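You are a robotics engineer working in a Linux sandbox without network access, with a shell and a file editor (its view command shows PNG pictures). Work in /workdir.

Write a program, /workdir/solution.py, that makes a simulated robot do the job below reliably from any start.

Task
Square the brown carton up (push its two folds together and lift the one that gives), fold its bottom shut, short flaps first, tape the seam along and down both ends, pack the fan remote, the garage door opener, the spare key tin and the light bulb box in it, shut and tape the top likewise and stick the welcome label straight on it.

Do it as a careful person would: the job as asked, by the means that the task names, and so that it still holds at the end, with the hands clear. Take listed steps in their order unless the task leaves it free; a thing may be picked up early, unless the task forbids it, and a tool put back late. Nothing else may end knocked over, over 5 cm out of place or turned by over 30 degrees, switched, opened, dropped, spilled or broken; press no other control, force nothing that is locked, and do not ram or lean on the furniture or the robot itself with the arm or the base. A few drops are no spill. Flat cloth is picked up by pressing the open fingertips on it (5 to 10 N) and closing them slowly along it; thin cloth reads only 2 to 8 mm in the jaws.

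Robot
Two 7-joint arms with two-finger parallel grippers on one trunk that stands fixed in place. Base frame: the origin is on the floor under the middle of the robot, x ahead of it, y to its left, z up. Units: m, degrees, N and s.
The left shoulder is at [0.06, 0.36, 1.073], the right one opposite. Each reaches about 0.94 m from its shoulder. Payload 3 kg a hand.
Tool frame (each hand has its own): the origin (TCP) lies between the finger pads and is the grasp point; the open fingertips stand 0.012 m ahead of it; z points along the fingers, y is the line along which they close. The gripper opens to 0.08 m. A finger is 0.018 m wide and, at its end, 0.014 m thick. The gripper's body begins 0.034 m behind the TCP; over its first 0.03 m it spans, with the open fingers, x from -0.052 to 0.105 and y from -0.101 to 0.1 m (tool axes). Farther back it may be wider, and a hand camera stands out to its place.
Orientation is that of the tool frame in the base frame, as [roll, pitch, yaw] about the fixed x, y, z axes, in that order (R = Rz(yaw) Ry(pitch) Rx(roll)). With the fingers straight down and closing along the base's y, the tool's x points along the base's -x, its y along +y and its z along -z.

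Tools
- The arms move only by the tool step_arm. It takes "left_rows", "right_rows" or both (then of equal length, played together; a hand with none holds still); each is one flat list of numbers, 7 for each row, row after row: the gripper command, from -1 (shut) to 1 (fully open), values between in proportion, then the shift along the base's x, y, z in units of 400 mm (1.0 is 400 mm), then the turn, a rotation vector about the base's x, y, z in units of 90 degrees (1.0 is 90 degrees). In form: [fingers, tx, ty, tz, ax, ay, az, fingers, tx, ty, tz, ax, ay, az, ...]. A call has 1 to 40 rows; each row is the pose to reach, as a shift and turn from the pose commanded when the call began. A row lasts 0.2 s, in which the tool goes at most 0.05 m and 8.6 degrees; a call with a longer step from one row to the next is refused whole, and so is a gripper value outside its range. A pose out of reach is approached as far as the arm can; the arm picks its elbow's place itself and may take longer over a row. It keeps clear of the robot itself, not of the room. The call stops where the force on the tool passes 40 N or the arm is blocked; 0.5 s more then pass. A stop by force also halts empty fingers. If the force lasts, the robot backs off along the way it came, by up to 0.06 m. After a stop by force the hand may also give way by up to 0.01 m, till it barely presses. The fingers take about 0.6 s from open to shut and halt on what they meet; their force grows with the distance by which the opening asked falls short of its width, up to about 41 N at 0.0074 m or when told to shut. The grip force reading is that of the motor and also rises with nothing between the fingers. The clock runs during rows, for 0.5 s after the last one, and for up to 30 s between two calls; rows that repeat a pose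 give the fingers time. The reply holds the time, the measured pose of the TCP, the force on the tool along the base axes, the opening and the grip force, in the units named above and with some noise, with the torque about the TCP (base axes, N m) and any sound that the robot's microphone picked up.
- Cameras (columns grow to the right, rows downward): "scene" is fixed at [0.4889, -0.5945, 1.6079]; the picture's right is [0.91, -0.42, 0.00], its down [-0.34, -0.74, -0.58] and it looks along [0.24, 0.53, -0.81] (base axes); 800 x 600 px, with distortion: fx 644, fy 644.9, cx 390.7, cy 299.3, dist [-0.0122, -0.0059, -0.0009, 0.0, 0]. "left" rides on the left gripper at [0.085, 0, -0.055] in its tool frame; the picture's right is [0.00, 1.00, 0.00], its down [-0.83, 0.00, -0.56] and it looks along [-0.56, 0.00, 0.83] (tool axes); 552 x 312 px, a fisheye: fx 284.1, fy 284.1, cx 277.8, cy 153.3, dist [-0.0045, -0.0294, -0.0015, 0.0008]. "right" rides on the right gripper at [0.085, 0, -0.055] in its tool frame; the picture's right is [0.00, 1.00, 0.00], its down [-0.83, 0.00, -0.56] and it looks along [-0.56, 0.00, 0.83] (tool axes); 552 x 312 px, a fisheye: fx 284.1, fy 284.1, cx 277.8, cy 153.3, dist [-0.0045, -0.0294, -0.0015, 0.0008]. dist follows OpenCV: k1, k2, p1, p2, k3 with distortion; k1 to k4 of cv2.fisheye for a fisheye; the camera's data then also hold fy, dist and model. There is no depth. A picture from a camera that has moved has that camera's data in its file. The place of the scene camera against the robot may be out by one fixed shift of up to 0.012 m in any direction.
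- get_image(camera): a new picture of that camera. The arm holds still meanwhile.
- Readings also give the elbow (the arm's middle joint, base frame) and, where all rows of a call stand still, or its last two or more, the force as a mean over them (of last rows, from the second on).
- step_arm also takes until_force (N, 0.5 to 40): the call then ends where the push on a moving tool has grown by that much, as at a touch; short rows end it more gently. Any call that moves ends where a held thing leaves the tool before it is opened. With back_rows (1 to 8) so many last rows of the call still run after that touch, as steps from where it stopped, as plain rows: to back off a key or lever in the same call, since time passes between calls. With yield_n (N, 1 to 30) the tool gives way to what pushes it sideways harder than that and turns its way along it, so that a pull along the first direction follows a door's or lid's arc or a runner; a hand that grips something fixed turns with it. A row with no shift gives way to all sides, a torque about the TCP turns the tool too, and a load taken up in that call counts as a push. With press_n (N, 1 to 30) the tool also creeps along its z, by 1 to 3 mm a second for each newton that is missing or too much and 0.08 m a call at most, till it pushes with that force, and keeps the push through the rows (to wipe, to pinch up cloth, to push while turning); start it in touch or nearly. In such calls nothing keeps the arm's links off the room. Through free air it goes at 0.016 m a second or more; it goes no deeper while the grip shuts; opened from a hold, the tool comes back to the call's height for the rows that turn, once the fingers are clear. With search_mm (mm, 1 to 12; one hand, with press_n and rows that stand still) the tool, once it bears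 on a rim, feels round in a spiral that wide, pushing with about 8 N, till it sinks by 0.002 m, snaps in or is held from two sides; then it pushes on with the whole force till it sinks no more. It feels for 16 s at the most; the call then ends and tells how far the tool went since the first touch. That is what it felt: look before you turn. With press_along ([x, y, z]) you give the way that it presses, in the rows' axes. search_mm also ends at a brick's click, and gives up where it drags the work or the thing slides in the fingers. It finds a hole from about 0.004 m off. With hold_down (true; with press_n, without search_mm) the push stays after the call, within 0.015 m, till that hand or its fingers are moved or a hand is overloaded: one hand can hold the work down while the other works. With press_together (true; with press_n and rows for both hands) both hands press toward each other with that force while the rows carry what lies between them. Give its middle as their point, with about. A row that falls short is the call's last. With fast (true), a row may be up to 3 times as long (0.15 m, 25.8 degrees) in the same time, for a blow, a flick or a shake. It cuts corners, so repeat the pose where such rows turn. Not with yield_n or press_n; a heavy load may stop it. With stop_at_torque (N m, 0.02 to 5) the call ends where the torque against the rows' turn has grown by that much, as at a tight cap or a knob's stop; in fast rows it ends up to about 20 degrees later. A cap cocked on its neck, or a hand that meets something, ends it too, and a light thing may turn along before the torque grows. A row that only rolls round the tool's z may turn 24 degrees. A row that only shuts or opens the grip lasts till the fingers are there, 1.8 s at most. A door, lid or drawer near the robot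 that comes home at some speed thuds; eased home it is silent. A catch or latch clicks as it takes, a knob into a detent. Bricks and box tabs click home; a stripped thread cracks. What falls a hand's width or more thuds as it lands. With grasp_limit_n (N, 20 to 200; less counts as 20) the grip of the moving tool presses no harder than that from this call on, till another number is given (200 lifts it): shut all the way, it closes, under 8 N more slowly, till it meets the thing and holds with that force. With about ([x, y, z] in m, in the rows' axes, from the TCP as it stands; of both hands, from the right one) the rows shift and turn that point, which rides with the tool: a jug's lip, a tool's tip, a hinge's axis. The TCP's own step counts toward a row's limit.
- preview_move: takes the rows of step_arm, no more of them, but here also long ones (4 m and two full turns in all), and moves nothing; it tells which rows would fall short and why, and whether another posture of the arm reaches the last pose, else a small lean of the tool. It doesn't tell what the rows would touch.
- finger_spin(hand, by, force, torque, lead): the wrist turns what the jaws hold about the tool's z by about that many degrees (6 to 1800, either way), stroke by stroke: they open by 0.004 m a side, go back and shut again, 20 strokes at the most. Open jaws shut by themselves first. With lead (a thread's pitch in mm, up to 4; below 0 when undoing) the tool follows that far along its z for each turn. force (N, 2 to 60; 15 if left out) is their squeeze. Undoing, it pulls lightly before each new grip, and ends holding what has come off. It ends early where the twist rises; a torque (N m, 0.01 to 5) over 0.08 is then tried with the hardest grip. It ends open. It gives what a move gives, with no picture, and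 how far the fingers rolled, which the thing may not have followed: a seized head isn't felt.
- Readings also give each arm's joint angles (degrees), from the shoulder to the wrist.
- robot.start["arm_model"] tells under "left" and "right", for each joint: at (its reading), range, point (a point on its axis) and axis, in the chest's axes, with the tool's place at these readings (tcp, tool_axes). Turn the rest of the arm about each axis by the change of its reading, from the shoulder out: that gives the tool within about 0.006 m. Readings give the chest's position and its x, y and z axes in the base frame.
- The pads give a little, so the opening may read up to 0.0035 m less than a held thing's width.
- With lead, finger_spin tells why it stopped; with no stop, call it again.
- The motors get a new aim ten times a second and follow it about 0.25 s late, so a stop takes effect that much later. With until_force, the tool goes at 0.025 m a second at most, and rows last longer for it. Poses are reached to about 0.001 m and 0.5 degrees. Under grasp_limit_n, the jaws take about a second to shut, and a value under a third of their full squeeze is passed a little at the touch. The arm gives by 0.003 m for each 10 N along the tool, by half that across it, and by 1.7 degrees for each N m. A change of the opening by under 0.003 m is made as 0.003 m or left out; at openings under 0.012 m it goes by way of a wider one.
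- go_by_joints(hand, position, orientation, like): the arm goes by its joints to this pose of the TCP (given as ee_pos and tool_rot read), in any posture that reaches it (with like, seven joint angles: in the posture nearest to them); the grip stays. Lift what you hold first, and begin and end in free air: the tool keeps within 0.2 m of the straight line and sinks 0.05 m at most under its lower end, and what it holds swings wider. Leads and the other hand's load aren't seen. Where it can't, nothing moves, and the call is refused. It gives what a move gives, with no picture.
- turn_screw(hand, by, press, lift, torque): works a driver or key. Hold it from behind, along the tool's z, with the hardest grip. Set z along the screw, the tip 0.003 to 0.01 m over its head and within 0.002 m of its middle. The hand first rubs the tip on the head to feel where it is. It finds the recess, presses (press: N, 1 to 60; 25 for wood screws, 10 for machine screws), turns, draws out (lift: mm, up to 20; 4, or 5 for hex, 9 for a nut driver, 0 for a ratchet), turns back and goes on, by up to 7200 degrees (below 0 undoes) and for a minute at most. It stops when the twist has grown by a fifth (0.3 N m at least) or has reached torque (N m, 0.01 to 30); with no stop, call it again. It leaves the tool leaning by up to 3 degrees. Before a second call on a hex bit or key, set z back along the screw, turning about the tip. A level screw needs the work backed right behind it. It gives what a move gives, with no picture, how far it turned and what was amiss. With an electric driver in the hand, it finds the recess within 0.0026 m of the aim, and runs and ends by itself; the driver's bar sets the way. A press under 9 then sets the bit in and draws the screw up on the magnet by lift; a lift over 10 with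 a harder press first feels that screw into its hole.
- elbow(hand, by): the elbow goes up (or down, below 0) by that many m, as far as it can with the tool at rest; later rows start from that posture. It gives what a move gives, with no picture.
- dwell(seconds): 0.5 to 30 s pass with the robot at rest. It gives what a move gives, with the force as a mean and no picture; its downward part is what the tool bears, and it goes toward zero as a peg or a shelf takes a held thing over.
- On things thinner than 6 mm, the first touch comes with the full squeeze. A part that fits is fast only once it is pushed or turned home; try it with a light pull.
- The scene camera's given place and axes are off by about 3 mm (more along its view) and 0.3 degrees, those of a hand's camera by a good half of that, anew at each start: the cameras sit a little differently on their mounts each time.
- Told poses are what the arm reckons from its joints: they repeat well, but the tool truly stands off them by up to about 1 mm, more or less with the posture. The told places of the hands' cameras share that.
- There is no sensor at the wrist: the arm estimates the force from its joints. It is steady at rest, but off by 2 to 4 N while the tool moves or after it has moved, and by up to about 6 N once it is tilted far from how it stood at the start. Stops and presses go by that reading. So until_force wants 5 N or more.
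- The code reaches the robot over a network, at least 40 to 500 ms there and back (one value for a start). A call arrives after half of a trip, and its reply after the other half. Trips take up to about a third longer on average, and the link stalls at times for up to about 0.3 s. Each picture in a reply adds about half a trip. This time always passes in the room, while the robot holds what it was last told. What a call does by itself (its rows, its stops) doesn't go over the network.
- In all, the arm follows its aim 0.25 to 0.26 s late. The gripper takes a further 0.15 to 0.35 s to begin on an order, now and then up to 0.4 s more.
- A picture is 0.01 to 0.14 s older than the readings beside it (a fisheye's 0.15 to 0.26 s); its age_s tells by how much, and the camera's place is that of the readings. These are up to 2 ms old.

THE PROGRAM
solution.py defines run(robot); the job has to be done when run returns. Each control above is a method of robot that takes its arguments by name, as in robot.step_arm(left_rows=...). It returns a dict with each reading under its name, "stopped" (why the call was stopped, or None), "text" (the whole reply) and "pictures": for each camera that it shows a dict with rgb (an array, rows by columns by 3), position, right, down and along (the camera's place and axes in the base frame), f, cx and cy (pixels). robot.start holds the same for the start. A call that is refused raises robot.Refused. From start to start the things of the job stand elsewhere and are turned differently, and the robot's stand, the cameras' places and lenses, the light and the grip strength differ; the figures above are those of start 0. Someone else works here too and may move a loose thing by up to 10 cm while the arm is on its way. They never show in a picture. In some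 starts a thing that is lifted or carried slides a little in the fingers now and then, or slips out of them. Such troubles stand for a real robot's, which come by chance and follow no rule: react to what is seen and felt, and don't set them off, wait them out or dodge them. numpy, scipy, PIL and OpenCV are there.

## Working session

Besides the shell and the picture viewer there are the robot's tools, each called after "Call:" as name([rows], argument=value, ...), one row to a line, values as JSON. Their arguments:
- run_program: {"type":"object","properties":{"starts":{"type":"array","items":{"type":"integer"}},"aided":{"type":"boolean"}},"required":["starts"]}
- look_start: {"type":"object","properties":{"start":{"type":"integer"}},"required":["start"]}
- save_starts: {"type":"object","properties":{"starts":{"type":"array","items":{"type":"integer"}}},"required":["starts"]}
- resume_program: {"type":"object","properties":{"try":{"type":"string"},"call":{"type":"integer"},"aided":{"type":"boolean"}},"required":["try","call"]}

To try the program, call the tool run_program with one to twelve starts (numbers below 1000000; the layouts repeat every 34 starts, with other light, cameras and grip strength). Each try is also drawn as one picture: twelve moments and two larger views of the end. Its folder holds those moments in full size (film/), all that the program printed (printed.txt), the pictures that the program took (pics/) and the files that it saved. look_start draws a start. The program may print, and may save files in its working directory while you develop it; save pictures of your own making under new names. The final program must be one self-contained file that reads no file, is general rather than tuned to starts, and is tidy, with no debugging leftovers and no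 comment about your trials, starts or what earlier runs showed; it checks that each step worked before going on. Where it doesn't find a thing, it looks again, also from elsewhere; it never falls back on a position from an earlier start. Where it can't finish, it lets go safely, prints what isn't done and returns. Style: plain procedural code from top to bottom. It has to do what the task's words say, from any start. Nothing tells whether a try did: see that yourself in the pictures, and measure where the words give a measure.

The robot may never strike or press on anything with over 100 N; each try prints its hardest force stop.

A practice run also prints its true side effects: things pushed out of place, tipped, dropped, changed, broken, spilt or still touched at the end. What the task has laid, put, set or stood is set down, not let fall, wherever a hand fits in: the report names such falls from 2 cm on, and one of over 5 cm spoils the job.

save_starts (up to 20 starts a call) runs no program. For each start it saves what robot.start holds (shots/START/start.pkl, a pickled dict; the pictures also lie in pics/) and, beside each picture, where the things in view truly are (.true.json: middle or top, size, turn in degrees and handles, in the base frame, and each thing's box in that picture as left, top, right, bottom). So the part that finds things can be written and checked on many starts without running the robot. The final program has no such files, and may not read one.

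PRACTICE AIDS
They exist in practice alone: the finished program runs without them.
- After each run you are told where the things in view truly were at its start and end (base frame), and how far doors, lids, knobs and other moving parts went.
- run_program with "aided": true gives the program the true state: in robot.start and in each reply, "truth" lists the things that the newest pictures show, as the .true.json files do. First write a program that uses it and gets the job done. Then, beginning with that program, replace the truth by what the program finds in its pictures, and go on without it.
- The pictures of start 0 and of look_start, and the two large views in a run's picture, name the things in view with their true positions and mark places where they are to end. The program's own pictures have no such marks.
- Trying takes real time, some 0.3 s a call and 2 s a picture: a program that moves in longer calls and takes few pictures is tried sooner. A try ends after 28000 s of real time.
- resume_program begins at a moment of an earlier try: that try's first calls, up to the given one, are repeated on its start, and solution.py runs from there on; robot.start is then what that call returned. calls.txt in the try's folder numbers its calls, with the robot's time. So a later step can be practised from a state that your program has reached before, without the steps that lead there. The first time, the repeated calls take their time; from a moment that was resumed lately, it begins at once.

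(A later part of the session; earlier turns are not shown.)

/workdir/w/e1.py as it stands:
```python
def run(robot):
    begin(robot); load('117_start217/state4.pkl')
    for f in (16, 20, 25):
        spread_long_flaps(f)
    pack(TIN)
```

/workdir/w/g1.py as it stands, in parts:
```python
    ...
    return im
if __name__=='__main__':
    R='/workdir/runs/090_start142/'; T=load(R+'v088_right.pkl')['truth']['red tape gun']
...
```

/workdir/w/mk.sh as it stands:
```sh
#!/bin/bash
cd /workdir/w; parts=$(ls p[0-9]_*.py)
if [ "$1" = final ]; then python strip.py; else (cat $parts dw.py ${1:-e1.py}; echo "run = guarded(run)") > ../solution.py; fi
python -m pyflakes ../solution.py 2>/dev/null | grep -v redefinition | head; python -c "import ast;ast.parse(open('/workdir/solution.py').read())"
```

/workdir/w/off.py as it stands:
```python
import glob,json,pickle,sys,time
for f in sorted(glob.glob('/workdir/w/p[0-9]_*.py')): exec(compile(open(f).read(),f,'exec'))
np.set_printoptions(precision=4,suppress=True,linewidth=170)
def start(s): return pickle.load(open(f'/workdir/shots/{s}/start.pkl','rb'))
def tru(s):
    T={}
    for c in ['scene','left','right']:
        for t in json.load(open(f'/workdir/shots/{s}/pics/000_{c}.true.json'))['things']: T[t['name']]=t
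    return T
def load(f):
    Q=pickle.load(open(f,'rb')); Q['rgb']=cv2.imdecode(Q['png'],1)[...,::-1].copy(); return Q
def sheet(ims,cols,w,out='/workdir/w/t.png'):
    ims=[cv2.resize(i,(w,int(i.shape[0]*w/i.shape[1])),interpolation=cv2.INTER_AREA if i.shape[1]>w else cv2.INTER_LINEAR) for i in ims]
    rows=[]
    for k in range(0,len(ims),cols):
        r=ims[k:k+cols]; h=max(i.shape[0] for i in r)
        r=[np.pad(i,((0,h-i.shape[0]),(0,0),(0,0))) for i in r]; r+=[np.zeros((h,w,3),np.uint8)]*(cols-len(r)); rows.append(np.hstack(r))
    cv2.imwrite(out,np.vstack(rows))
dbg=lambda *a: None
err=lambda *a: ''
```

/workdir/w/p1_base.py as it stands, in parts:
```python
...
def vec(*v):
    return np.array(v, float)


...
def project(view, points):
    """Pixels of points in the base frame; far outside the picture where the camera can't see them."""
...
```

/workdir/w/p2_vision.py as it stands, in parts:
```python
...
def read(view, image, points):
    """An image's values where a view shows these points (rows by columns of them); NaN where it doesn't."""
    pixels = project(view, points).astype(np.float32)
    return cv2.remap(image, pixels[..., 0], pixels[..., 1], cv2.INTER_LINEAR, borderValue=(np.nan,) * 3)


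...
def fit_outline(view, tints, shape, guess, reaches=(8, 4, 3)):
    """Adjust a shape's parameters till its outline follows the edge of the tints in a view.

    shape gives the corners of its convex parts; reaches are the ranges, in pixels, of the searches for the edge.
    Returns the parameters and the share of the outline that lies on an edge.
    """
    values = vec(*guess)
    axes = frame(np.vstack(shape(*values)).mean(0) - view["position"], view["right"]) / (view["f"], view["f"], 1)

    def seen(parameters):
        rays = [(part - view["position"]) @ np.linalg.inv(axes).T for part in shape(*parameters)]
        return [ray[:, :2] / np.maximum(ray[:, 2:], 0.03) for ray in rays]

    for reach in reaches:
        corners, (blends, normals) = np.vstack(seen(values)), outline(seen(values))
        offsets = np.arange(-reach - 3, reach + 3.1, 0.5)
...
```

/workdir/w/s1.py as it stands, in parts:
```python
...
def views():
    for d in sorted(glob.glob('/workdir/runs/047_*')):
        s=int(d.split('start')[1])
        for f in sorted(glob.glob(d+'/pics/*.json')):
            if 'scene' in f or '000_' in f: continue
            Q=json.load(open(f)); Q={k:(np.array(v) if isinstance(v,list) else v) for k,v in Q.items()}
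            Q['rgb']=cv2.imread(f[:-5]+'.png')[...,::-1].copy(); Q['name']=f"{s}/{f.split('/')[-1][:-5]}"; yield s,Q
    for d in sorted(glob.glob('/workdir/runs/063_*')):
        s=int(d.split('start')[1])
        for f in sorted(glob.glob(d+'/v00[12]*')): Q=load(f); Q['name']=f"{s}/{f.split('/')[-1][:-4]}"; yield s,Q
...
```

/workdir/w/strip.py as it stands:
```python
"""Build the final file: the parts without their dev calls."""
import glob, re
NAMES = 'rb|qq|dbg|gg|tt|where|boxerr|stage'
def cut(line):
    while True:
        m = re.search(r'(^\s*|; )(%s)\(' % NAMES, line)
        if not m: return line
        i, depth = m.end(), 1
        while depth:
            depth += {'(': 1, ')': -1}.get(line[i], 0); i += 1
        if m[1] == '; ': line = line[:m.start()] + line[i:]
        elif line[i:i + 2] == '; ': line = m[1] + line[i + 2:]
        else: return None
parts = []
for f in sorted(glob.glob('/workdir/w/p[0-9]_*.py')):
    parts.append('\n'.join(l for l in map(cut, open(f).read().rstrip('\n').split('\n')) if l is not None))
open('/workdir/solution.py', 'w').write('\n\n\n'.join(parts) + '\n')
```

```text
Letting go, as the tape gun has slipped out of the fingers.
Letting go, as the garage door opener has slipped out of the fingers.
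Letting go, as a move of the right hand ended early (stopped in row 22 (right hand): the arm was blocked; the commanded pose is now the measured one).
Letting go, as the tape gun has slipped out of the fingers.
The carton is packed, taped and labelled.

start 223: the program ran to its end; ended at 2237 s after 912 calls; force stops 0; side effects: none; picture: runs/119_start223/film.png
truly, at the start (base frame, m): brown carton middle [0.634, -0.133, 0.742], turned -83.0 degrees; fan remote middle [0.723, 0.176, 0.75], turned -26.0 degrees; brown carton inside top [0.59, -0.139, 0.823], turned -83.0 degrees; garage door opener middle [0.478, 0.138, 0.75], turned 42.0 degrees; spare key tin middle [0.593, 0.082, 0.752], turned 43.0 degrees; light bulb box middle [0.679, 0.067, 0.759], turned -82.0 degrees; welcome label middle [0.821, 0.051, 0.815], turned -100.0 degrees; brown carton front bottom flap middle [0.543, -0.145, 0.742], turned to 0.0 degrees (shut 90.0, open 0.0); brown carton left bottom flap middle [0.543, -0.115, 0.748], turned to 0.0 degrees (shut 90.0, open 0.0); globe bulb middle [0.53, 0.438, 0.772], turned -90.0 degrees; brown carton back bottom flap middle [0.564, -0.304, 0.751], turned to 0.0 degrees (shut 90.0, open 0.0); brown carton right bottom flap middle [0.571, -0.333, 0.745], turned to -0.0 degrees (shut 90.0, open 0.0); brown carton left wall middle [0.63, -0.103, 0.748], turned to 2.0 degrees (shut 90.0, open 0.0); brown carton back wall middle [0.654, -0.292, 0.751], turned to 178.0 degrees (shut 90.0, open 0.0); finial nut middle [0.53, 0.482, 0.774], turned -90.0 degrees; brown carton right wall middle [0.658, -0.322, 0.745], turned to 2.0 degrees (shut 90.0, open 0.0)
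truly, at the end (base frame, m): brown carton middle [0.598, -0.158, 0.792], turned 10.0 degrees; welcome label middle [0.608, -0.196, 0.845], turned -80.0 degrees; red tape gun middle [0.692, -0.541, 0.769], turned -2.0 degrees; brown carton back top flap middle [0.62, -0.279, 0.843], turned to 90.4 degrees (shut 90.0, open 0.0); brown carton back wall middle [0.627, -0.319, 0.792], turned to 90.0 degrees (shut 90.0, open 0.0); brown carton left top flap middle [0.542, -0.251, 0.838], turned to 91.6 degrees (shut 90.0, open 0.0); brown carton right top flap middle [0.682, -0.226, 0.838], turned to 91.5 degrees (shut 90.0, open 0.0); brown carton front top flap middle [0.605, -0.198, 0.843], turned to 90.4 degrees (shut 90.0, open 0.0); brown carton left wall middle [0.502, -0.258, 0.792], turned to 90.0 degrees (shut 90.0, open 0.0); globe bulb middle [0.53, 0.438, 0.772], turned -90.0 degrees; brown carton right wall middle [0.723, -0.219, 0.792], turned to 90.0 degrees (shut 90.0, open 0.0); carton leaflet middle [0.992, -0.344, 0.873], turned -94.0 degrees; small parts holder middle [0.53, 0.525, 0.75], turned -90.0 degrees
truly, parts that move: brown carton front bottom flap turns from 90 (shut) to 0 (open) degrees: 0 at the start, -0.1 to 90.7 on the way, 90 at the end; brown carton left bottom flap turns from 90 (shut) to 0 (open) degrees: 0 at the start, 0 to 150.5 on the way, 89.8 at the end; brown carton back bottom flap turns from 90 (shut) to 0 (open) degrees: 0 at the start, -0.2 to 90.7 on the way, 90.1 at the end; brown carton right bottom flap turns from 90 (shut) to 0 (open) degrees: -0 at the start, -0 to 151.2 on the way, 89.8 at the end; brown carton left wall turns from 90 (shut) to 0 (open) degrees: 2 at the start, 2 to 135 on the way, 90 at the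 end; brown carton back wall turns from 90 (shut) to 0 (open) degrees: 178 at the start, 45 to 178 on the way, 90 at the end; brown carton right wall turns from 90 (shut) to 0 (open) degrees: 2 at the start, 2 to 135 on the way, 90 at the end; brown carton left top flap turns from 90 (shut) to 0 (open) degrees: 0 at the start, 0 to 151.3 on the way, 91.6 at the end
Letting go, as the tape doesn't stick.
Letting go, as the tape gun's roller doesn't meet the carton.
The carton is packed, taped and labelled.

start 224: the program ran to its end; ended at 1206 s after 517 calls; force stops 0; side effects: none; picture: runs/119_start224/film.png
truly, at the start (base frame, m): brown carton middle [0.665, -0.16, 0.742], turned -90.0 degrees; fan remote middle [0.589, 0.101, 0.75], turned -175.0 degrees; brown carton inside top [0.62, -0.16, 0.823], turned -90.0 degrees; garage door opener middle [0.732, 0.18, 0.75], turned 177.0 degrees; spare key tin middle [0.7, 0.02, 0.752], turned 2.0 degrees; light bulb box middle [0.638, 0.186, 0.759], turned 96.0 degrees; welcome label middle [0.805, 0.08, 0.815], turned -90.0 degrees; brown carton back bottom flap middle [0.574, -0.32, 0.751], turned to 0.0 degrees (shut 90.0, open 0.0); brown carton back wall middle [0.665, -0.32, 0.751], turned to 178.0 degrees (shut 90.0, open 0.0); brown carton right bottom flap middle [0.578, -0.35, 0.745], turned to -0.0 degrees (shut 90.0, open 0.0); brown carton right wall middle [0.665, -0.35, 0.745], turned to 2.0 degrees (shut 90.0, open 0.0); brown carton front bottom flap middle [0.574, -0.16, 0.742], turned to 0.0 degrees (shut 90.0, open 0.0); brown carton left bottom flap middle [0.578, -0.13, 0.748], turned to 0.0 degrees (shut 90.0, open 0.0); brown carton back top flap middle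 [0.756, -0.32, 0.751], turned to 0.0 degrees (shut 90.0, open 0.0); brown carton left wall middle [0.665, -0.13, 0.748], turned to 2.0 degrees (shut 90.0, open 0.0); brown carton right top flap middle [0.752, -0.35, 0.745], turned to -0.0 degrees (shut 90.0, open 0.0)
truly, at the end (base frame, m): brown carton middle [0.6, -0.156, 0.792], turned 9.0 degrees; welcome label middle [0.608, -0.197, 0.845], turned -81.0 degrees; red tape gun middle [0.69, -0.521, 0.769], turned 10.0 degrees; brown carton back top flap middle [0.619, -0.277, 0.843], turned to 90.2 degrees (shut 90.0, open 0.0); brown carton back wall middle [0.626, -0.317, 0.792], turned to 90.0 degrees (shut 90.0, open 0.0); brown carton left top flap middle [0.543, -0.248, 0.839], turned to 90.2 degrees (shut 90.0, open 0.0); brown carton right top flap middle [0.683, -0.225, 0.839], turned to 90.2 degrees (shut 90.0, open 0.0); brown carton front top flap middle [0.607, -0.196, 0.843], turned to 90.3 degrees (shut 90.0, open 0.0); brown carton left wall middle [0.503, -0.254, 0.792], turned to 90.0 degrees (shut 90.0, open 0.0); brown carton right wall middle [0.723, -0.219, 0.792], turned to 90.0 degrees (shut 90.0, open 0.0); globe bulb middle [0.58, 0.438, 0.772], turned -90.0 degrees; finial nut middle [0.58, 0.482, 0.774], turned -90.0 degrees; center post middle [0.58, 0.525, 0.791], turned -90.0 degrees
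truly, parts that move: brown carton back bottom flap turns from 90 (shut) to 0 (open) degrees: 0 at the start, -0.1 to 90.4 on the way, 90 at the end; brown carton back wall turns from 90 (shut) to 0 (open) degrees: 178 at the start, 45 to 178 on the way, 90 at the end; brown carton right bottom flap turns from 90 (shut) to 0 (open) degrees: -0 at the start, -0 to 150.3 on the way, 89.8 at the end; brown carton right wall turns from 90 (shut) to 0 (open) degrees: 2 at the start, 2 to 135 on the way, 90 at the end; brown carton front bottom flap turns from 90 (shut) to 0 (open) degrees: 0 at the start, -0.1 to 90.4 on the way, 90 at the end; brown carton left bottom flap turns from 90 (shut) to 0 (open) degrees: 0 at the start, 0 to 150.9 on the way, 89.8 at the end; brown carton back top flap turns from 90 (shut) to 0 (open) degrees: 0 at the start, -17 to 90.4 on the way, 90.2 at the end; brown carton left wall turns from 90 (shut) to 0 (open) degrees: 2 at the start, 2 to 135 on the way, 90 at the end
Letting go, as the spare key tin isn't in the fingers.
The carton is packed, taped and labelled.

start 225: the program ran to its end; ended at 1364 s after 501 calls; force stops 0; side effects: none; picture: runs/119_start225/film.png
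truly, at the start (base frame, m): brown carton middle [0.638, -0.174, 0.742], turned -84.0 degrees; fan remote middle [0.601, 0.124, 0.75], turned -82.0 degrees; brown carton inside top [0.594, -0.179, 0.823], turned -84.0 degrees; garage door opener middle [0.494, 0.105, 0.75], turned -173.0 degrees; spare key tin middle [0.606, 0.021, 0.752], turned -168.0 degrees; light bulb box middle [0.8, 0.178, 0.759], turned -153.0 degrees; welcome label middle [0.792, 0.057, 0.815], turned -92.0 degrees; globe bulb middle [0.53, 0.438, 0.772], turned -90.0 degrees; finial nut middle [0.53, 0.482, 0.774], turned -90.0 degrees; brown carton front bottom flap middle [0.547, -0.183, 0.742], turned to 0.0 degrees (shut 90.0, open 0.0); brown carton left bottom flap middle [0.548, -0.153, 0.748], turned to 0.0 degrees (shut 90.0, open 0.0); brown carton back bottom flap middle [0.563, -0.342, 0.751], turned to 0.0 degrees (shut 90.0, open 0.0); center post middle [0.53, 0.525, 0.791], turned -90.0 degrees; brown carton right bottom flap middle [0.57, -0.372, 0.745], turned to -0.0 degrees (shut 90.0, open 0.0); brown carton left wall middle [0.635, -0.144, 0.748], turned to 2.0 degrees (shut 90.0, open 0.0); brown carton back wall middle [0.654, -0.333, 0.751], turned to 178.0 degrees (shut 90.0, open 0.0)
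truly, at the end (base frame, m): brown carton middle [0.599, -0.159, 0.792], turned 10.0 degrees; welcome label middle [0.608, -0.199, 0.845], turned -80.0 degrees; red tape gun middle [0.656, -0.549, 0.769], turned 31.0 degrees; brown carton back top flap middle [0.619, -0.28, 0.843], turned to 90.3 degrees (shut 90.0, open 0.0); brown carton back wall middle [0.626, -0.32, 0.792], turned to 89.8 degrees (shut 90.0, open 0.0); brown carton left top flap middle [0.543, -0.252, 0.838], turned to 91.3 degrees (shut 90.0, open 0.0); brown carton right top flap middle [0.683, -0.227, 0.839], turned to 90.6 degrees (shut 90.0, open 0.0); brown carton left wall middle [0.503, -0.258, 0.792], turned to 90.2 degrees (shut 90.0, open 0.0); brown carton back bottom flap middle [0.619, -0.28, 0.742], turned to 90.0 degrees (shut 90.0, open 0.0); brown carton front top flap middle [0.606, -0.199, 0.843], turned to 90.3 degrees (shut 90.0, open 0.0); globe bulb middle [0.53, 0.438, 0.772], turned -90.0 degrees; brown carton right wall middle [0.723, -0.221, 0.792], turned to 90.2 degrees (shut 90.0, open 0.0); finial nut middle [0.53, 0.482, 0.774], turned -90.0 degrees; center post middle [0.53, 0.525, 0.791], turned -90.0 degrees; small parts holder middle [0.53, 0.525, 0.75], turned -90.0 degrees
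truly, parts that move: brown carton front bottom flap turns from 90 (shut) to 0 (open) degrees: 0 at the start, 0 to 90.4 on the way, 90 at the end; brown carton left bottom flap turns from 90 (shut) to 0 (open) degrees: 0 at the start, 0 to 150.8 on the way, 89.8 at the end; brown carton back bottom flap turns from 90 (shut) to 0 (open) degrees: 0 at the start, -0.2 to 90.4 on the way, 90 at the end; brown carton right bottom flap turns from 90 (shut) to 0 (open) degrees: -0 at the start, -0 to 150.8 on the way, 89.8 at the end; brown carton left wall turns from 90 (shut) to 0 (open) degrees: 2 at the start, 2 to 135 on the way, 90.2 at the end; brown carton back wall turns from 90 (shut) to 0 (open) degrees: 178 at the start, 45 to 178 on the way, 89.8 at the end; brown carton right wall turns from 90 (shut) to 0 (open) degrees: 2 at the start, 2 to 135 on the way, 90.2 at the end; brown carton back top flap turns from 90 (shut) to 0 (open) degrees: 0 at the start, -18.3 to 90.4 on the way, 90.3 at the end
The carton is packed, taped and labelled.

start 226: the program ran to its end; ended at 1213 s after 484 calls; force stops 0; side effects: none; picture: runs/119_start226/film.png
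truly, at the start (base frame, m): brown carton middle [0.678, -0.125, 0.742], turned -76.0 degrees; fan remote middle [0.692, 0.158, 0.75], turned -145.0 degrees; brown carton inside top [0.635, -0.136, 0.823], turned -76.0 degrees; garage door opener middle [0.477, 0.165, 0.75], turned -156.0 degrees; spare key tin middle [0.574, 0.108, 0.752], turned -66.0 degrees; light bulb box middle [0.588, 0.217, 0.759], turned -101.0 degrees; welcome label middle [0.812, 0.108, 0.815], turned -72.0 degrees; brown carton front bottom flap middle [0.589, -0.147, 0.742], turned to 0.0 degrees (shut 90.0, open 0.0); brown carton left bottom flap middle [0.586, -0.117, 0.748], turned to 0.0 degrees (shut 90.0, open 0.0); brown carton back bottom flap middle [0.627, -0.302, 0.751], turned to 0.0 degrees (shut 90.0, open 0.0); brown carton right bottom flap middle [0.638, -0.331, 0.745], turned to -0.0 degrees (shut 90.0, open 0.0); brown carton left wall middle [0.671, -0.096, 0.748], turned to 2.0 degrees (shut 90.0, open 0.0); globe bulb middle [0.53, 0.488, 0.772], turned -90.0 degrees; brown carton back wall middle [0.716, -0.281, 0.751], turned to 178.0 degrees (shut 90.0, open 0.0); finial nut middle [0.53, 0.532, 0.774], turned -90.0 degrees; brown carton left top flap middle [0.756, -0.075, 0.748], turned to 0.0 degrees (shut 90.0, open 0.0)
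truly, at the end (base frame, m): brown carton middle [0.599, -0.157, 0.792], turned 9.0 degrees; welcome label middle [0.606, -0.198, 0.845], turned -81.0 degrees; brown carton back top flap middle [0.619, -0.279, 0.843], turned to 90.3 degrees (shut 90.0, open 0.0); red tape gun middle [0.714, -0.467, 0.769], turned 14.0 degrees; brown carton back wall middle [0.625, -0.319, 0.792], turned to 90.1 degrees (shut 90.0, open 0.0); brown carton right top flap middle [0.682, -0.227, 0.839], turned to 90.4 degrees (shut 90.0, open 0.0); brown carton left top flap middle [0.542, -0.25, 0.839], turned to 90.5 degrees (shut 90.0, open 0.0); brown carton front top flap middle [0.605, -0.198, 0.843], turned to 90.3 degrees (shut 90.0, open 0.0); brown carton right wall middle [0.722, -0.22, 0.792], turned to 89.9 degrees (shut 90.0, open 0.0); brown carton left wall middle [0.502, -0.256, 0.792], turned to 89.9 degrees (shut 90.0, open 0.0); carton leaflet middle [0.993, -0.253, 0.873], turned -91.0 degrees; center post middle [0.53, 0.575, 0.791], turned -90.0 degrees
truly, parts that move: brown carton front bottom flap turns from 90 (shut) to 0 (open) degrees: 0 at the start, -0.3 to 90.5 on the way, 90 at the end; brown carton left bottom flap turns from 90 (shut) to 0 (open) degrees: 0 at the start, 0 to 150.9 on the way, 89.8 at the end; brown carton back bottom flap turns from 90 (shut) to 0 (open) degrees: 0 at the start, 0 to 90.5 on the way, 90.1 at the end; brown carton right bottom flap turns from 90 (shut) to 0 (open) degrees: -0 at the start, -0 to 150.4 on the way, 89.8 at the end; brown carton left wall turns from 90 (shut) to 0 (open) degrees: 2 at the start, 2 to 134.5 on the way, 89.9 at the end; brown carton back wall turns from 90 (shut) to 0 (open) degrees: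 178 at the start, 45.5 to 178 on the way, 90.1 at the end; brown carton left top flap turns from 90 (shut) to 0 (open) degrees: 0 at the start, 0 to 150.8 on the way, 90.5 at the end; brown carton front top flap turns from 90 (shut) to 0 (open) degrees: 0 at the start, -16.7 to 90.4 on the way, 90.3 at the end
The carton is packed, taped and labelled.

start 227: the program ran to its end; ended at 1674 s after 627 calls; force stops 0; side effects: none; picture: runs/119_start227/film.png
truly, at the start (base frame, m): brown carton middle [0.665, -0.21, 0.742], turned -90.0 degrees; fan remote middle [0.58, -0.03, 0.75], turned -2.0 degrees; brown carton inside top [0.62, -0.21, 0.823], turned -90.0 degrees; garage door opener middle [0.53, 0.045, 0.75], turned -140.0 degrees; spare key tin middle [0.712, 0.092, 0.752], turned 175.0 degrees; light bulb box middle [0.855, -0.076, 0.759], turned -22.0 degrees; welcome label middle [0.805, 0.03, 0.815], turned -90.0 degrees; brown carton back bottom flap middle [0.574, -0.37, 0.751], turned to 0.0 degrees (shut 90.0, open 0.0); brown carton front bottom flap middle [0.574, -0.21, 0.742], turned to 0.0 degrees (shut 90.0, open 0.0); brown carton left bottom flap middle [0.578, -0.18, 0.748], turned to 0.0 degrees (shut 90.0, open 0.0); brown carton back wall middle [0.665, -0.37, 0.751], turned to 178.0 degrees (shut 90.0, open 0.0); brown carton left wall middle [0.665, -0.18, 0.748], turned to 2.0 degrees (shut 90.0, open 0.0); label feeder middle [0.831, 0.03, 0.777], turned -90.0 degrees; brown carton back top flap middle [0.756, -0.37, 0.751], turned to 0.0 degrees (shut 90.0, open 0.0); brown carton front top flap middle [0.756, -0.21, 0.742], turned to 0.0 degrees (shut 90.0, open 0.0); brown carton left top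 flap middle [0.753, -0.18, 0.748], turned to 0.0 degrees (shut 90.0, open 0.0)
truly, at the end (base frame, m): brown carton middle [0.598, -0.162, 0.792], turned 9.0 degrees; welcome label middle [0.608, -0.205, 0.845], turned -81.0 degrees; red tape gun middle [0.691, -0.569, 0.769], turned 10.0 degrees; brown carton back wall middle [0.624, -0.323, 0.792], turned to 90.0 degrees (shut 90.0, open 0.0); brown carton back top flap middle [0.618, -0.283, 0.843], turned to 90.2 degrees (shut 90.0, open 0.0); brown carton left top flap middle [0.541, -0.254, 0.839], turned to 90.6 degrees (shut 90.0, open 0.0); brown carton right top flap middle [0.681, -0.231, 0.839], turned to 90.8 degrees (shut 90.0, open 0.0); brown carton front top flap middle [0.605, -0.202, 0.843], turned to 90.3 degrees (shut 90.0, open 0.0); brown carton left wall middle [0.501, -0.261, 0.792], turned to 90.0 degrees (shut 90.0, open 0.0); brown carton right wall middle [0.722, -0.225, 0.792], turned to 90.0 degrees (shut 90.0, open 0.0)
truly, parts that move: brown carton back bottom flap turns from 90 (shut) to 0 (open) degrees: 0 at the start, -0.2 to 90.4 on the way, 90 at the end; brown carton front bottom flap turns from 90 (shut) to 0 (open) degrees: 0 at the start, -0.1 to 90.4 on the way, 90 at the end; brown carton left bottom flap turns from 90 (shut) to 0 (open) degrees: 0 at the start, 0 to 150.9 on the way, 89.8 at the end; brown carton back wall turns from 90 (shut) to 0 (open) degrees: 178 at the start, 45.2 to 178 on the way, 90 at the end; brown carton left wall turns from 90 (shut) to 0 (open) degrees: 2 at the start, 2 to 134.8 on the way, 90 at the end; brown carton back top flap turns from 90 (shut) to 0 (open) degrees: 0 at the start, -17 to 90.4 on the way, 90.2 at the end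; brown carton front top flap turns from 90 (shut) to 0 (open) degrees: 0 at the start, -17.8 to 90.4 on the way, 90.3 at the end; brown carton left top flap turns from 90 (shut) to 0 (open) degrees: 0 at the start, 0 to 150.9 on the way, 90.6 at the end
Letting go, as the tape gun has slipped out of the fingers.
Letting go, as a move of the right hand ended early (stopped in row 2 (right hand): the force on the tool changed by as much as was asked; the commanded pose now lies on the row's line, as far along as the tool got).
Letting go, as a move of the right hand ended early (stopped in row 2 (right hand): the force on the tool changed by as much as was asked; the commanded pose now lies on the row's line, as far along as the tool got).
Letting go, as a move of the right hand ended early (stopped in row 2 (right hand): the force on the tool changed by as much as was asked; the commanded pose now lies on the row's line, as far along as the tool got).
Letting go, as a move of the right hand ended early (stopped in row 2 (right hand): the force on the tool changed by as much as was asked; the commanded pose now lies on the row's line, as far along as the tool got).
Letting go, as a move of the right hand ended early (stopped in row 2 (right hand): the force on the tool changed by as much as was asked; the commanded pose now lies on the row's line, as far along as the tool got).
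The carton is packed, taped and labelled.

start 228: the program ran to its end; ended at 1275 s after 514 calls; force stops 0; side effects: none; picture: runs/119_start228/film.png
truly, at the start (base frame, m): brown carton middle [0.585, -0.237, 0.742], turned -2.0 degrees; fan remote middle [0.53, 0.005, 0.75], turned -5.0 degrees; brown carton inside top [0.583, -0.281, 0.823], turned -2.0 degrees; garage door opener middle [0.524, 0.133, 0.75], turned -179.0 degrees; spare key tin middle [0.649, -0.057, 0.752], turned 13.0 degrees; light bulb box middle [0.623, 0.114, 0.759], turned 109.0 degrees; welcome label middle [0.769, 0.037, 0.815], turned -119.0 degrees; brown carton left bottom flap middle [0.551, -0.323, 0.748], turned to 0.0 degrees (shut 90.0, open 0.0); brown carton front bottom flap middle [0.581, -0.328, 0.742], turned to 0.0 degrees (shut 90.0, open 0.0); brown carton left wall middle [0.555, -0.235, 0.748], turned to 2.0 degrees (shut 90.0, open 0.0); brown carton back bottom flap middle [0.741, -0.335, 0.751], turned to 0.0 degrees (shut 90.0, open 0.0); brown carton left top flap middle [0.559, -0.148, 0.748], turned to 0.0 degrees (shut 90.0, open 0.0); red tape gun middle [0.7, -0.583, 0.769], turned 14.0 degrees; brown carton front top flap middle [0.589, -0.145, 0.742], turned to 0.0 degrees (shut 90.0, open 0.0); brown carton right bottom flap middle [0.771, -0.332, 0.745], turned to -0.0 degrees (shut 90.0, open 0.0); brown carton back wall middle [0.745, -0.243, 0.751], turned to 178.0 degrees (shut 90.0, open 0.0)
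truly, at the end (base frame, m): brown carton middle [0.605, -0.155, 0.792], turned 9.0 degrees; welcome label middle [0.611, -0.197, 0.845], turned -81.0 degrees; red tape gun middle [0.701, -0.583, 0.769], turned 14.0 degrees; brown carton back wall middle [0.63, -0.317, 0.792], turned to 89.7 degrees (shut 90.0, open 0.0); brown carton back top flap middle [0.624, -0.277, 0.843], turned to 90.3 degrees (shut 90.0, open 0.0); globe bulb middle [0.53, 0.388, 0.772], turned -90.0 degrees; brown carton left top flap middle [0.548, -0.248, 0.838], turned to 90.9 degrees (shut 90.0, open 0.0); brown carton right top flap middle [0.688, -0.224, 0.839], turned to 90.6 degrees (shut 90.0, open 0.0); finial nut middle [0.53, 0.432, 0.774], turned -90.0 degrees; center post middle [0.53, 0.475, 0.791], turned -90.0 degrees; brown carton left wall middle [0.507, -0.254, 0.792], turned to 90.3 degrees (shut 90.0, open 0.0); brown carton front top flap middle [0.612, -0.195, 0.843], turned to 90.3 degrees (shut 90.0, open 0.0); brown carton right wall middle [0.728, -0.218, 0.792], turned to 90.3 degrees (shut 90.0, open 0.0); carton leaflet middle [0.999, -0.388, 0.873], turned -91.0 degrees; small parts holder middle [0.53, 0.475, 0.75], turned -90.0 degrees; trim ring middle [0.53, 0.518, 0.764], turned -90.0 degrees
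truly, parts that move: brown carton left bottom flap turns from 90 (shut) to 0 (open) degrees: 0 at the start, 0 to 150.9 on the way, 89.8 at the end; brown carton front bottom flap turns from 90 (shut) to 0 (open) degrees: 0 at the start, -0.4 to 90.5 on the way, 90 at the end; brown carton left wall turns from 90 (shut) to 0 (open) degrees: 2 at the start, 2 to 135 on the way, 90.3 at the end; brown carton back bottom flap turns from 90 (shut) to 0 (open) degrees: 0 at the start, -0.2 to 90.5 on the way, 90.1 at the end; brown carton left top flap turns from 90 (shut) to 0 (open) degrees: 0 at the start, 0 to 151.6 on the way, 90.9 at the end; brown carton front top flap turns from 90 (shut) to 0 (open) degrees: 0 at the start, -17.2 to 90.4 on the way, 90.3 at the end; brown carton right bottom flap turns from 90 (shut) to 0 (open) degrees: -0 at the start, -0 to 150.8 on the way, 89.8 at the end; brown carton back wall turns from 90 (shut) to 0 (open) degrees: 178 at the start, 45 to 178 on the way, 89.7 at the end
Letting go, as the spare key tin isn't in the fingers.
The carton is packed, taped and labelled.

start 229: the program ran to its end; ended at 1568 s after 615 calls; force stops 0; side effects: none; picture: runs/119_start229/film.png
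truly, at the start (base frame, m): brown carton middle [0.665, -0.16, 0.742], turned -90.0 degrees; fan remote middle [0.587, -0.005, 0.75], turned -21.0 degrees; brown carton inside top [0.62, -0.16, 0.823], turned -90.0 degrees; garage door opener middle [0.525, 0.132, 0.75], turned 144.0 degrees; spare key tin middle [0.672, 0.193, 0.752], turned -159.0 degrees; light bulb box middle [0.675, 0.094, 0.759], turned -180.0 degrees; welcome label middle [0.805, 0.08, 0.815], turned -90.0 degrees; globe bulb middle [0.58, 0.438, 0.772], turned -90.0 degrees; brown carton back bottom flap middle [0.574, -0.32, 0.751], turned to 0.0 degrees (shut 90.0, open 0.0); brown carton right bottom flap middle [0.578, -0.35, 0.745], turned to -0.0 degrees (shut 90.0, open 0.0); brown carton back wall middle [0.665, -0.32, 0.751], turned to 178.0 degrees (shut 90.0, open 0.0); brown carton front bottom flap middle [0.574, -0.16, 0.742], turned to 0.0 degrees (shut 90.0, open 0.0); brown carton right wall middle [0.665, -0.35, 0.745], turned to 2.0 degrees (shut 90.0, open 0.0); finial nut middle [0.58, 0.482, 0.774], turned -90.0 degrees; brown carton left bottom flap middle [0.578, -0.13, 0.748], turned to 0.0 degrees (shut 90.0, open 0.0); brown carton left wall middle [0.665, -0.13, 0.748], turned to 2.0 degrees (shut 90.0, open 0.0)
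truly, at the end (base frame, m): brown carton middle [0.6, -0.155, 0.792], turned 9.0 degrees; welcome label middle [0.609, -0.194, 0.845], turned -81.0 degrees; red tape gun middle [0.691, -0.521, 0.769], turned 11.0 degrees; brown carton back top flap middle [0.619, -0.276, 0.843], turned to 90.2 degrees (shut 90.0, open 0.0); brown carton back wall middle [0.625, -0.316, 0.792], turned to 89.8 degrees (shut 90.0, open 0.0); brown carton left top flap middle [0.543, -0.247, 0.839], turned to 90.7 degrees (shut 90.0, open 0.0); brown carton right top flap middle [0.683, -0.224, 0.839], turned to 90.3 degrees (shut 90.0, open 0.0); brown carton front top flap middle [0.607, -0.195, 0.843], turned to 90.2 degrees (shut 90.0, open 0.0); brown carton left wall middle [0.502, -0.253, 0.792], turned to 90.2 degrees (shut 90.0, open 0.0); brown carton right wall middle [0.723, -0.218, 0.792], turned to 90.2 degrees (shut 90.0, open 0.0); center post middle [0.58, 0.525, 0.791], turned -90.0 degrees
truly, parts that move: brown carton back bottom flap turns from 90 (shut) to 0 (open) degrees: 0 at the start, 0 to 90.4 on the way, 90 at the end; brown carton right bottom flap turns from 90 (shut) to 0 (open) degrees: -0 at the start, -0 to 150.5 on the way, 89.8 at the end; brown carton back wall turns from 90 (shut) to 0 (open) degrees: 178 at the start, 45 to 178 on the way, 89.8 at the end; brown carton front bottom flap turns from 90 (shut) to 0 (open) degrees: 0 at the start, -0.4 to 90.4 on the way, 90 at the end; brown carton right wall turns from 90 (shut) to 0 (open) degrees: 2 at the start, 2 to 135 on the way, 90.2 at the end; brown carton left bottom flap turns from 90 (shut) to 0 (open) degrees: 0 at the start, 0 to 150.9 on the way, 89.8 at the end; brown carton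 left wall turns from 90 (shut) to 0 (open) degrees: 2 at the start, 2 to 135 on the way, 90.2 at the end; brown carton right top flap turns from 90 (shut) to 0 (open) degrees: -0 at the start, -0 to 150.5 on the way, 90.3 at the end
Letting go, as the garage door opener has slipped out of the fingers.
Letting go, as the fan remote has slipped out of the fingers.
Letting go, as the fan remote has slipped out of the fingers.
Letting go, as the tape gun has slipped out of the fingers.
The carton is packed, taped and labelled.
```

```bash
cd /workdir/w; ls ../runs/119_start220/ ../runs/119_start220/film; ls ../runs/119_start220/pics | wc -l; ls ../runs/119_start220/pics | head -8; head -12 ../runs/119_start220/calls.txt | cut -c1-200
```

```text
../runs/119_start220/:
calls.txt
film
film.png
pics
printed.txt
solution.py

../runs/119_start220/film:
00_0s.png
01_40s.png
02_82s.png
03_141s.png
04_199s.png
05_282s.png
06_406s.png
07_564s.png
08_743s.png
09_919s.png
10_1081s.png
11_1224s.png
198
000_left.json
000_left.png
000_right.json
000_right.png
000_scene.json
000_scene.png
003_left.json
003_left.png
1 3.0 s step_arm
2 4.8 s step_arm
3 4.9 s get_image
4 8.7 s step_arm
5 10.9 s step_arm
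6 11.0 s get_image
7 13.8 s step_arm
8 16.1 s step_arm
9 16.2 s get_image
10 19.9 s step_arm
11 19.9 s get_image
12 25.8 s step_arm
```

View /workdir/runs/119_start223/film.png

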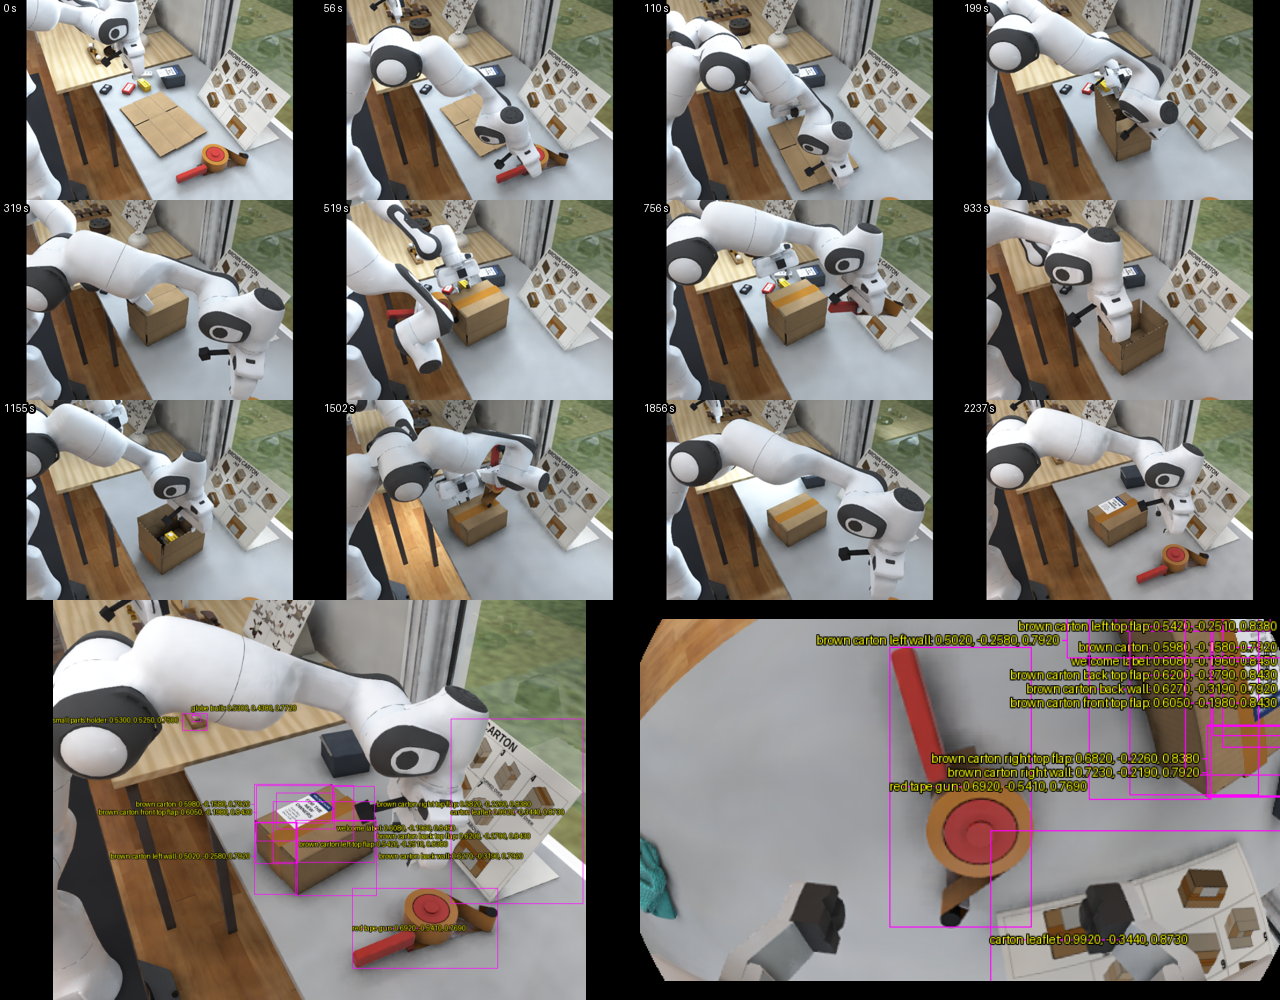

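```bash
cd /workdir/w; cat > chk.py <<'E'
exec(open('off.py').read())
def pics(d):
    out=[]
    for f in sorted(glob.glob(d+'/pics/*.json'),key=lambda f:int(f.split('/')[-1].split('_')[0])):
        j=json.load(open(f)); j['f_']=f[:-5]+'.png'; j['n']=int(f.split('/')[-1].split('_')[0]); j['cam']=f.split('_')[-1][:-5]; out.append(j)
    return out
def walls(P):
    W=[]
    for i,(a,b) in enumerate(zip(P,P[1:])):
        if a['cam']=='left' and b['cam']=='right' and a['n']>0 and a['position'][0]<.5 and -.2<a['position'][1]<0 and a['position'][2]<1.02 and b['position'][0]>.7 and b['position'][2]<1.03: W.append((P[i-2],P[i-1],a,b))
    return W
def crop(j,pt,w=130,h=100):
    v={k:(np.array(x) if isinstance(x,list) else x) for k,x in j.items()}
    im=cv2.imread(j['f_']); c=project(v,vec(*pt)).astype(int)
    im=np.pad(im,((h,h),(w,w),(0,0))); x,y=np.clip(c,0,(551,311))
    im=im[y:y+2*h,x:x+2*w].copy(); cv2.putText(im,j['f_'].split('/')[3][-3:]+' '+str(j['n']),(2,14),0,.5,(0,255,255),1); return im
if __name__=='__main__':
    ims=[]
    for d in sorted(glob.glob('/workdir/runs/'+sys.argv[1]+'*')):
        P=pics(d); W=walls(P); print(d,[(w[2]['n'],round(w[2]['position'][2],2)) for w in W])
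        if len(sys.argv)>2:
            for w in W:
                z=.922 if w[2]['position'][2]>.97 else .843
                ims+=[crop(w[0],(.612,-.24,z)),crop(w[1],(.612,-.24,z)),crop(w[2],(.5,-.258,z-.025)),crop(w[3],(.724,-.222,z-.025))]
            continue
        B=[w for w in W if w[2]['position'][2]>.97][-1]; T=[w for w in W if w[2]['position'][2]<.97][-1]
        I=[j for j in P if j['cam']=='right' and abs(j['position'][2]-1.12)<.004 and abs(j['position'][1]+.4)<.02 and j['along'][2]<-.95][-1]
        Lb=[j for j in P if j['cam']=='left'][-1]
        ims+=[crop(B[2],(.5,-.258,.9)),crop(B[3],(.724,-.222,.9)),crop(I,(.6,-.4,.78),91,70),crop(T[2],(.5,-.258,.82)),crop(T[3],(.724,-.222,.82)),crop(Lb,(.612,-.24,.843))]
    sheet(ims,4 if len(sys.argv)>2 else 6,250 if len(sys.argv)>2 else 215)
E
python chk.py 119
```

```text
/workdir/runs/119_start220 [(214, 1.01), (528, 0.93)]
/workdir/runs/119_start221 [(224, 1.01), (681, 0.93)]
/workdir/runs/119_start222 [(231, 1.01), (589, 0.93)]
/workdir/runs/119_start223 [(358, 1.01), (933, 0.93)]
/workdir/runs/119_start224 [(213, 1.01), (525, 0.93)]
/workdir/runs/119_start225 [(216, 1.01), (511, 0.93)]
/workdir/runs/119_start226 [(213, 1.01), (490, 0.93)]
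/workdir/runs/119_start227 [(339, 1.01), (640, 0.93)]
/workdir/runs/119_start228 [(224, 1.01), (522, 0.93)]
/workdir/runs/119_start229 [(215, 1.01), (628, 0.93)]
```

View /workdir/w/t.png

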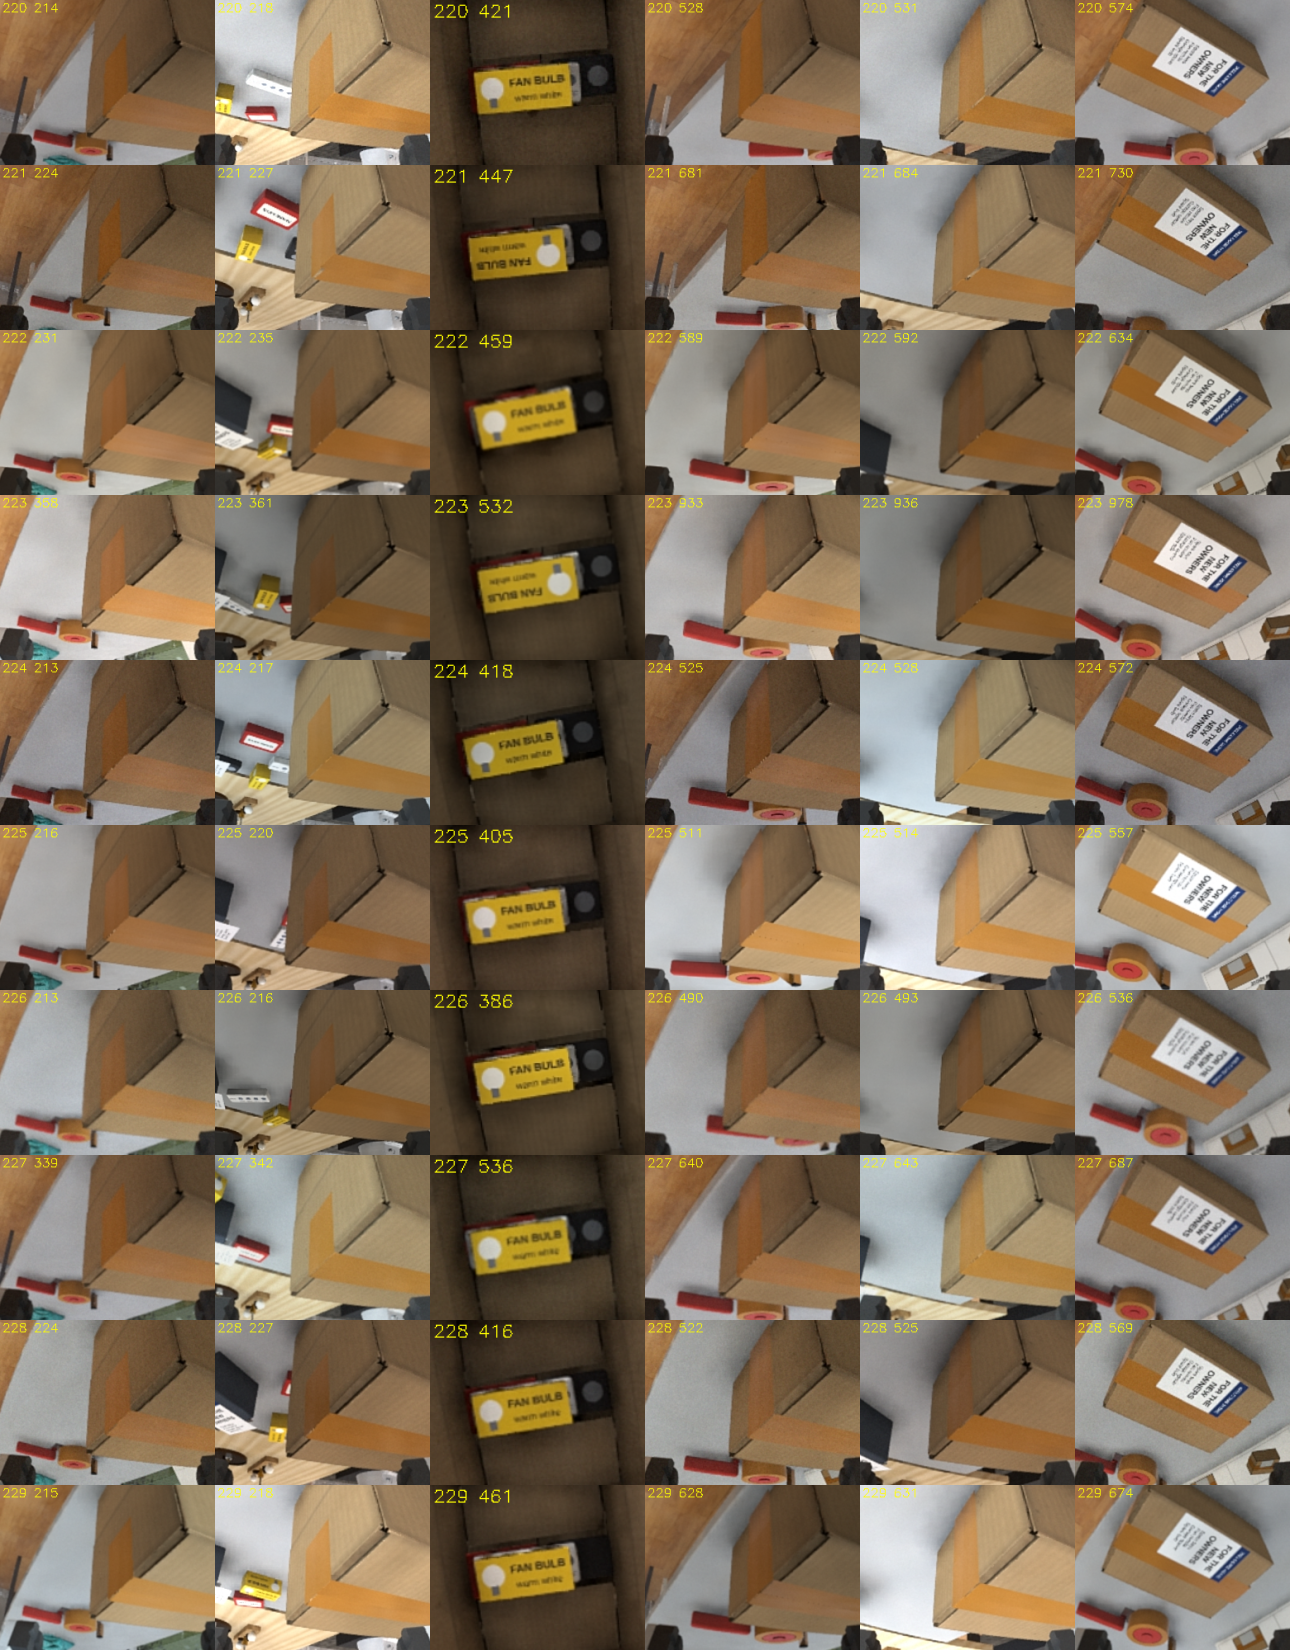

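```bash
cd /workdir/w; echo > e1.py; ./mk.sh
```

```text
(no output)
```

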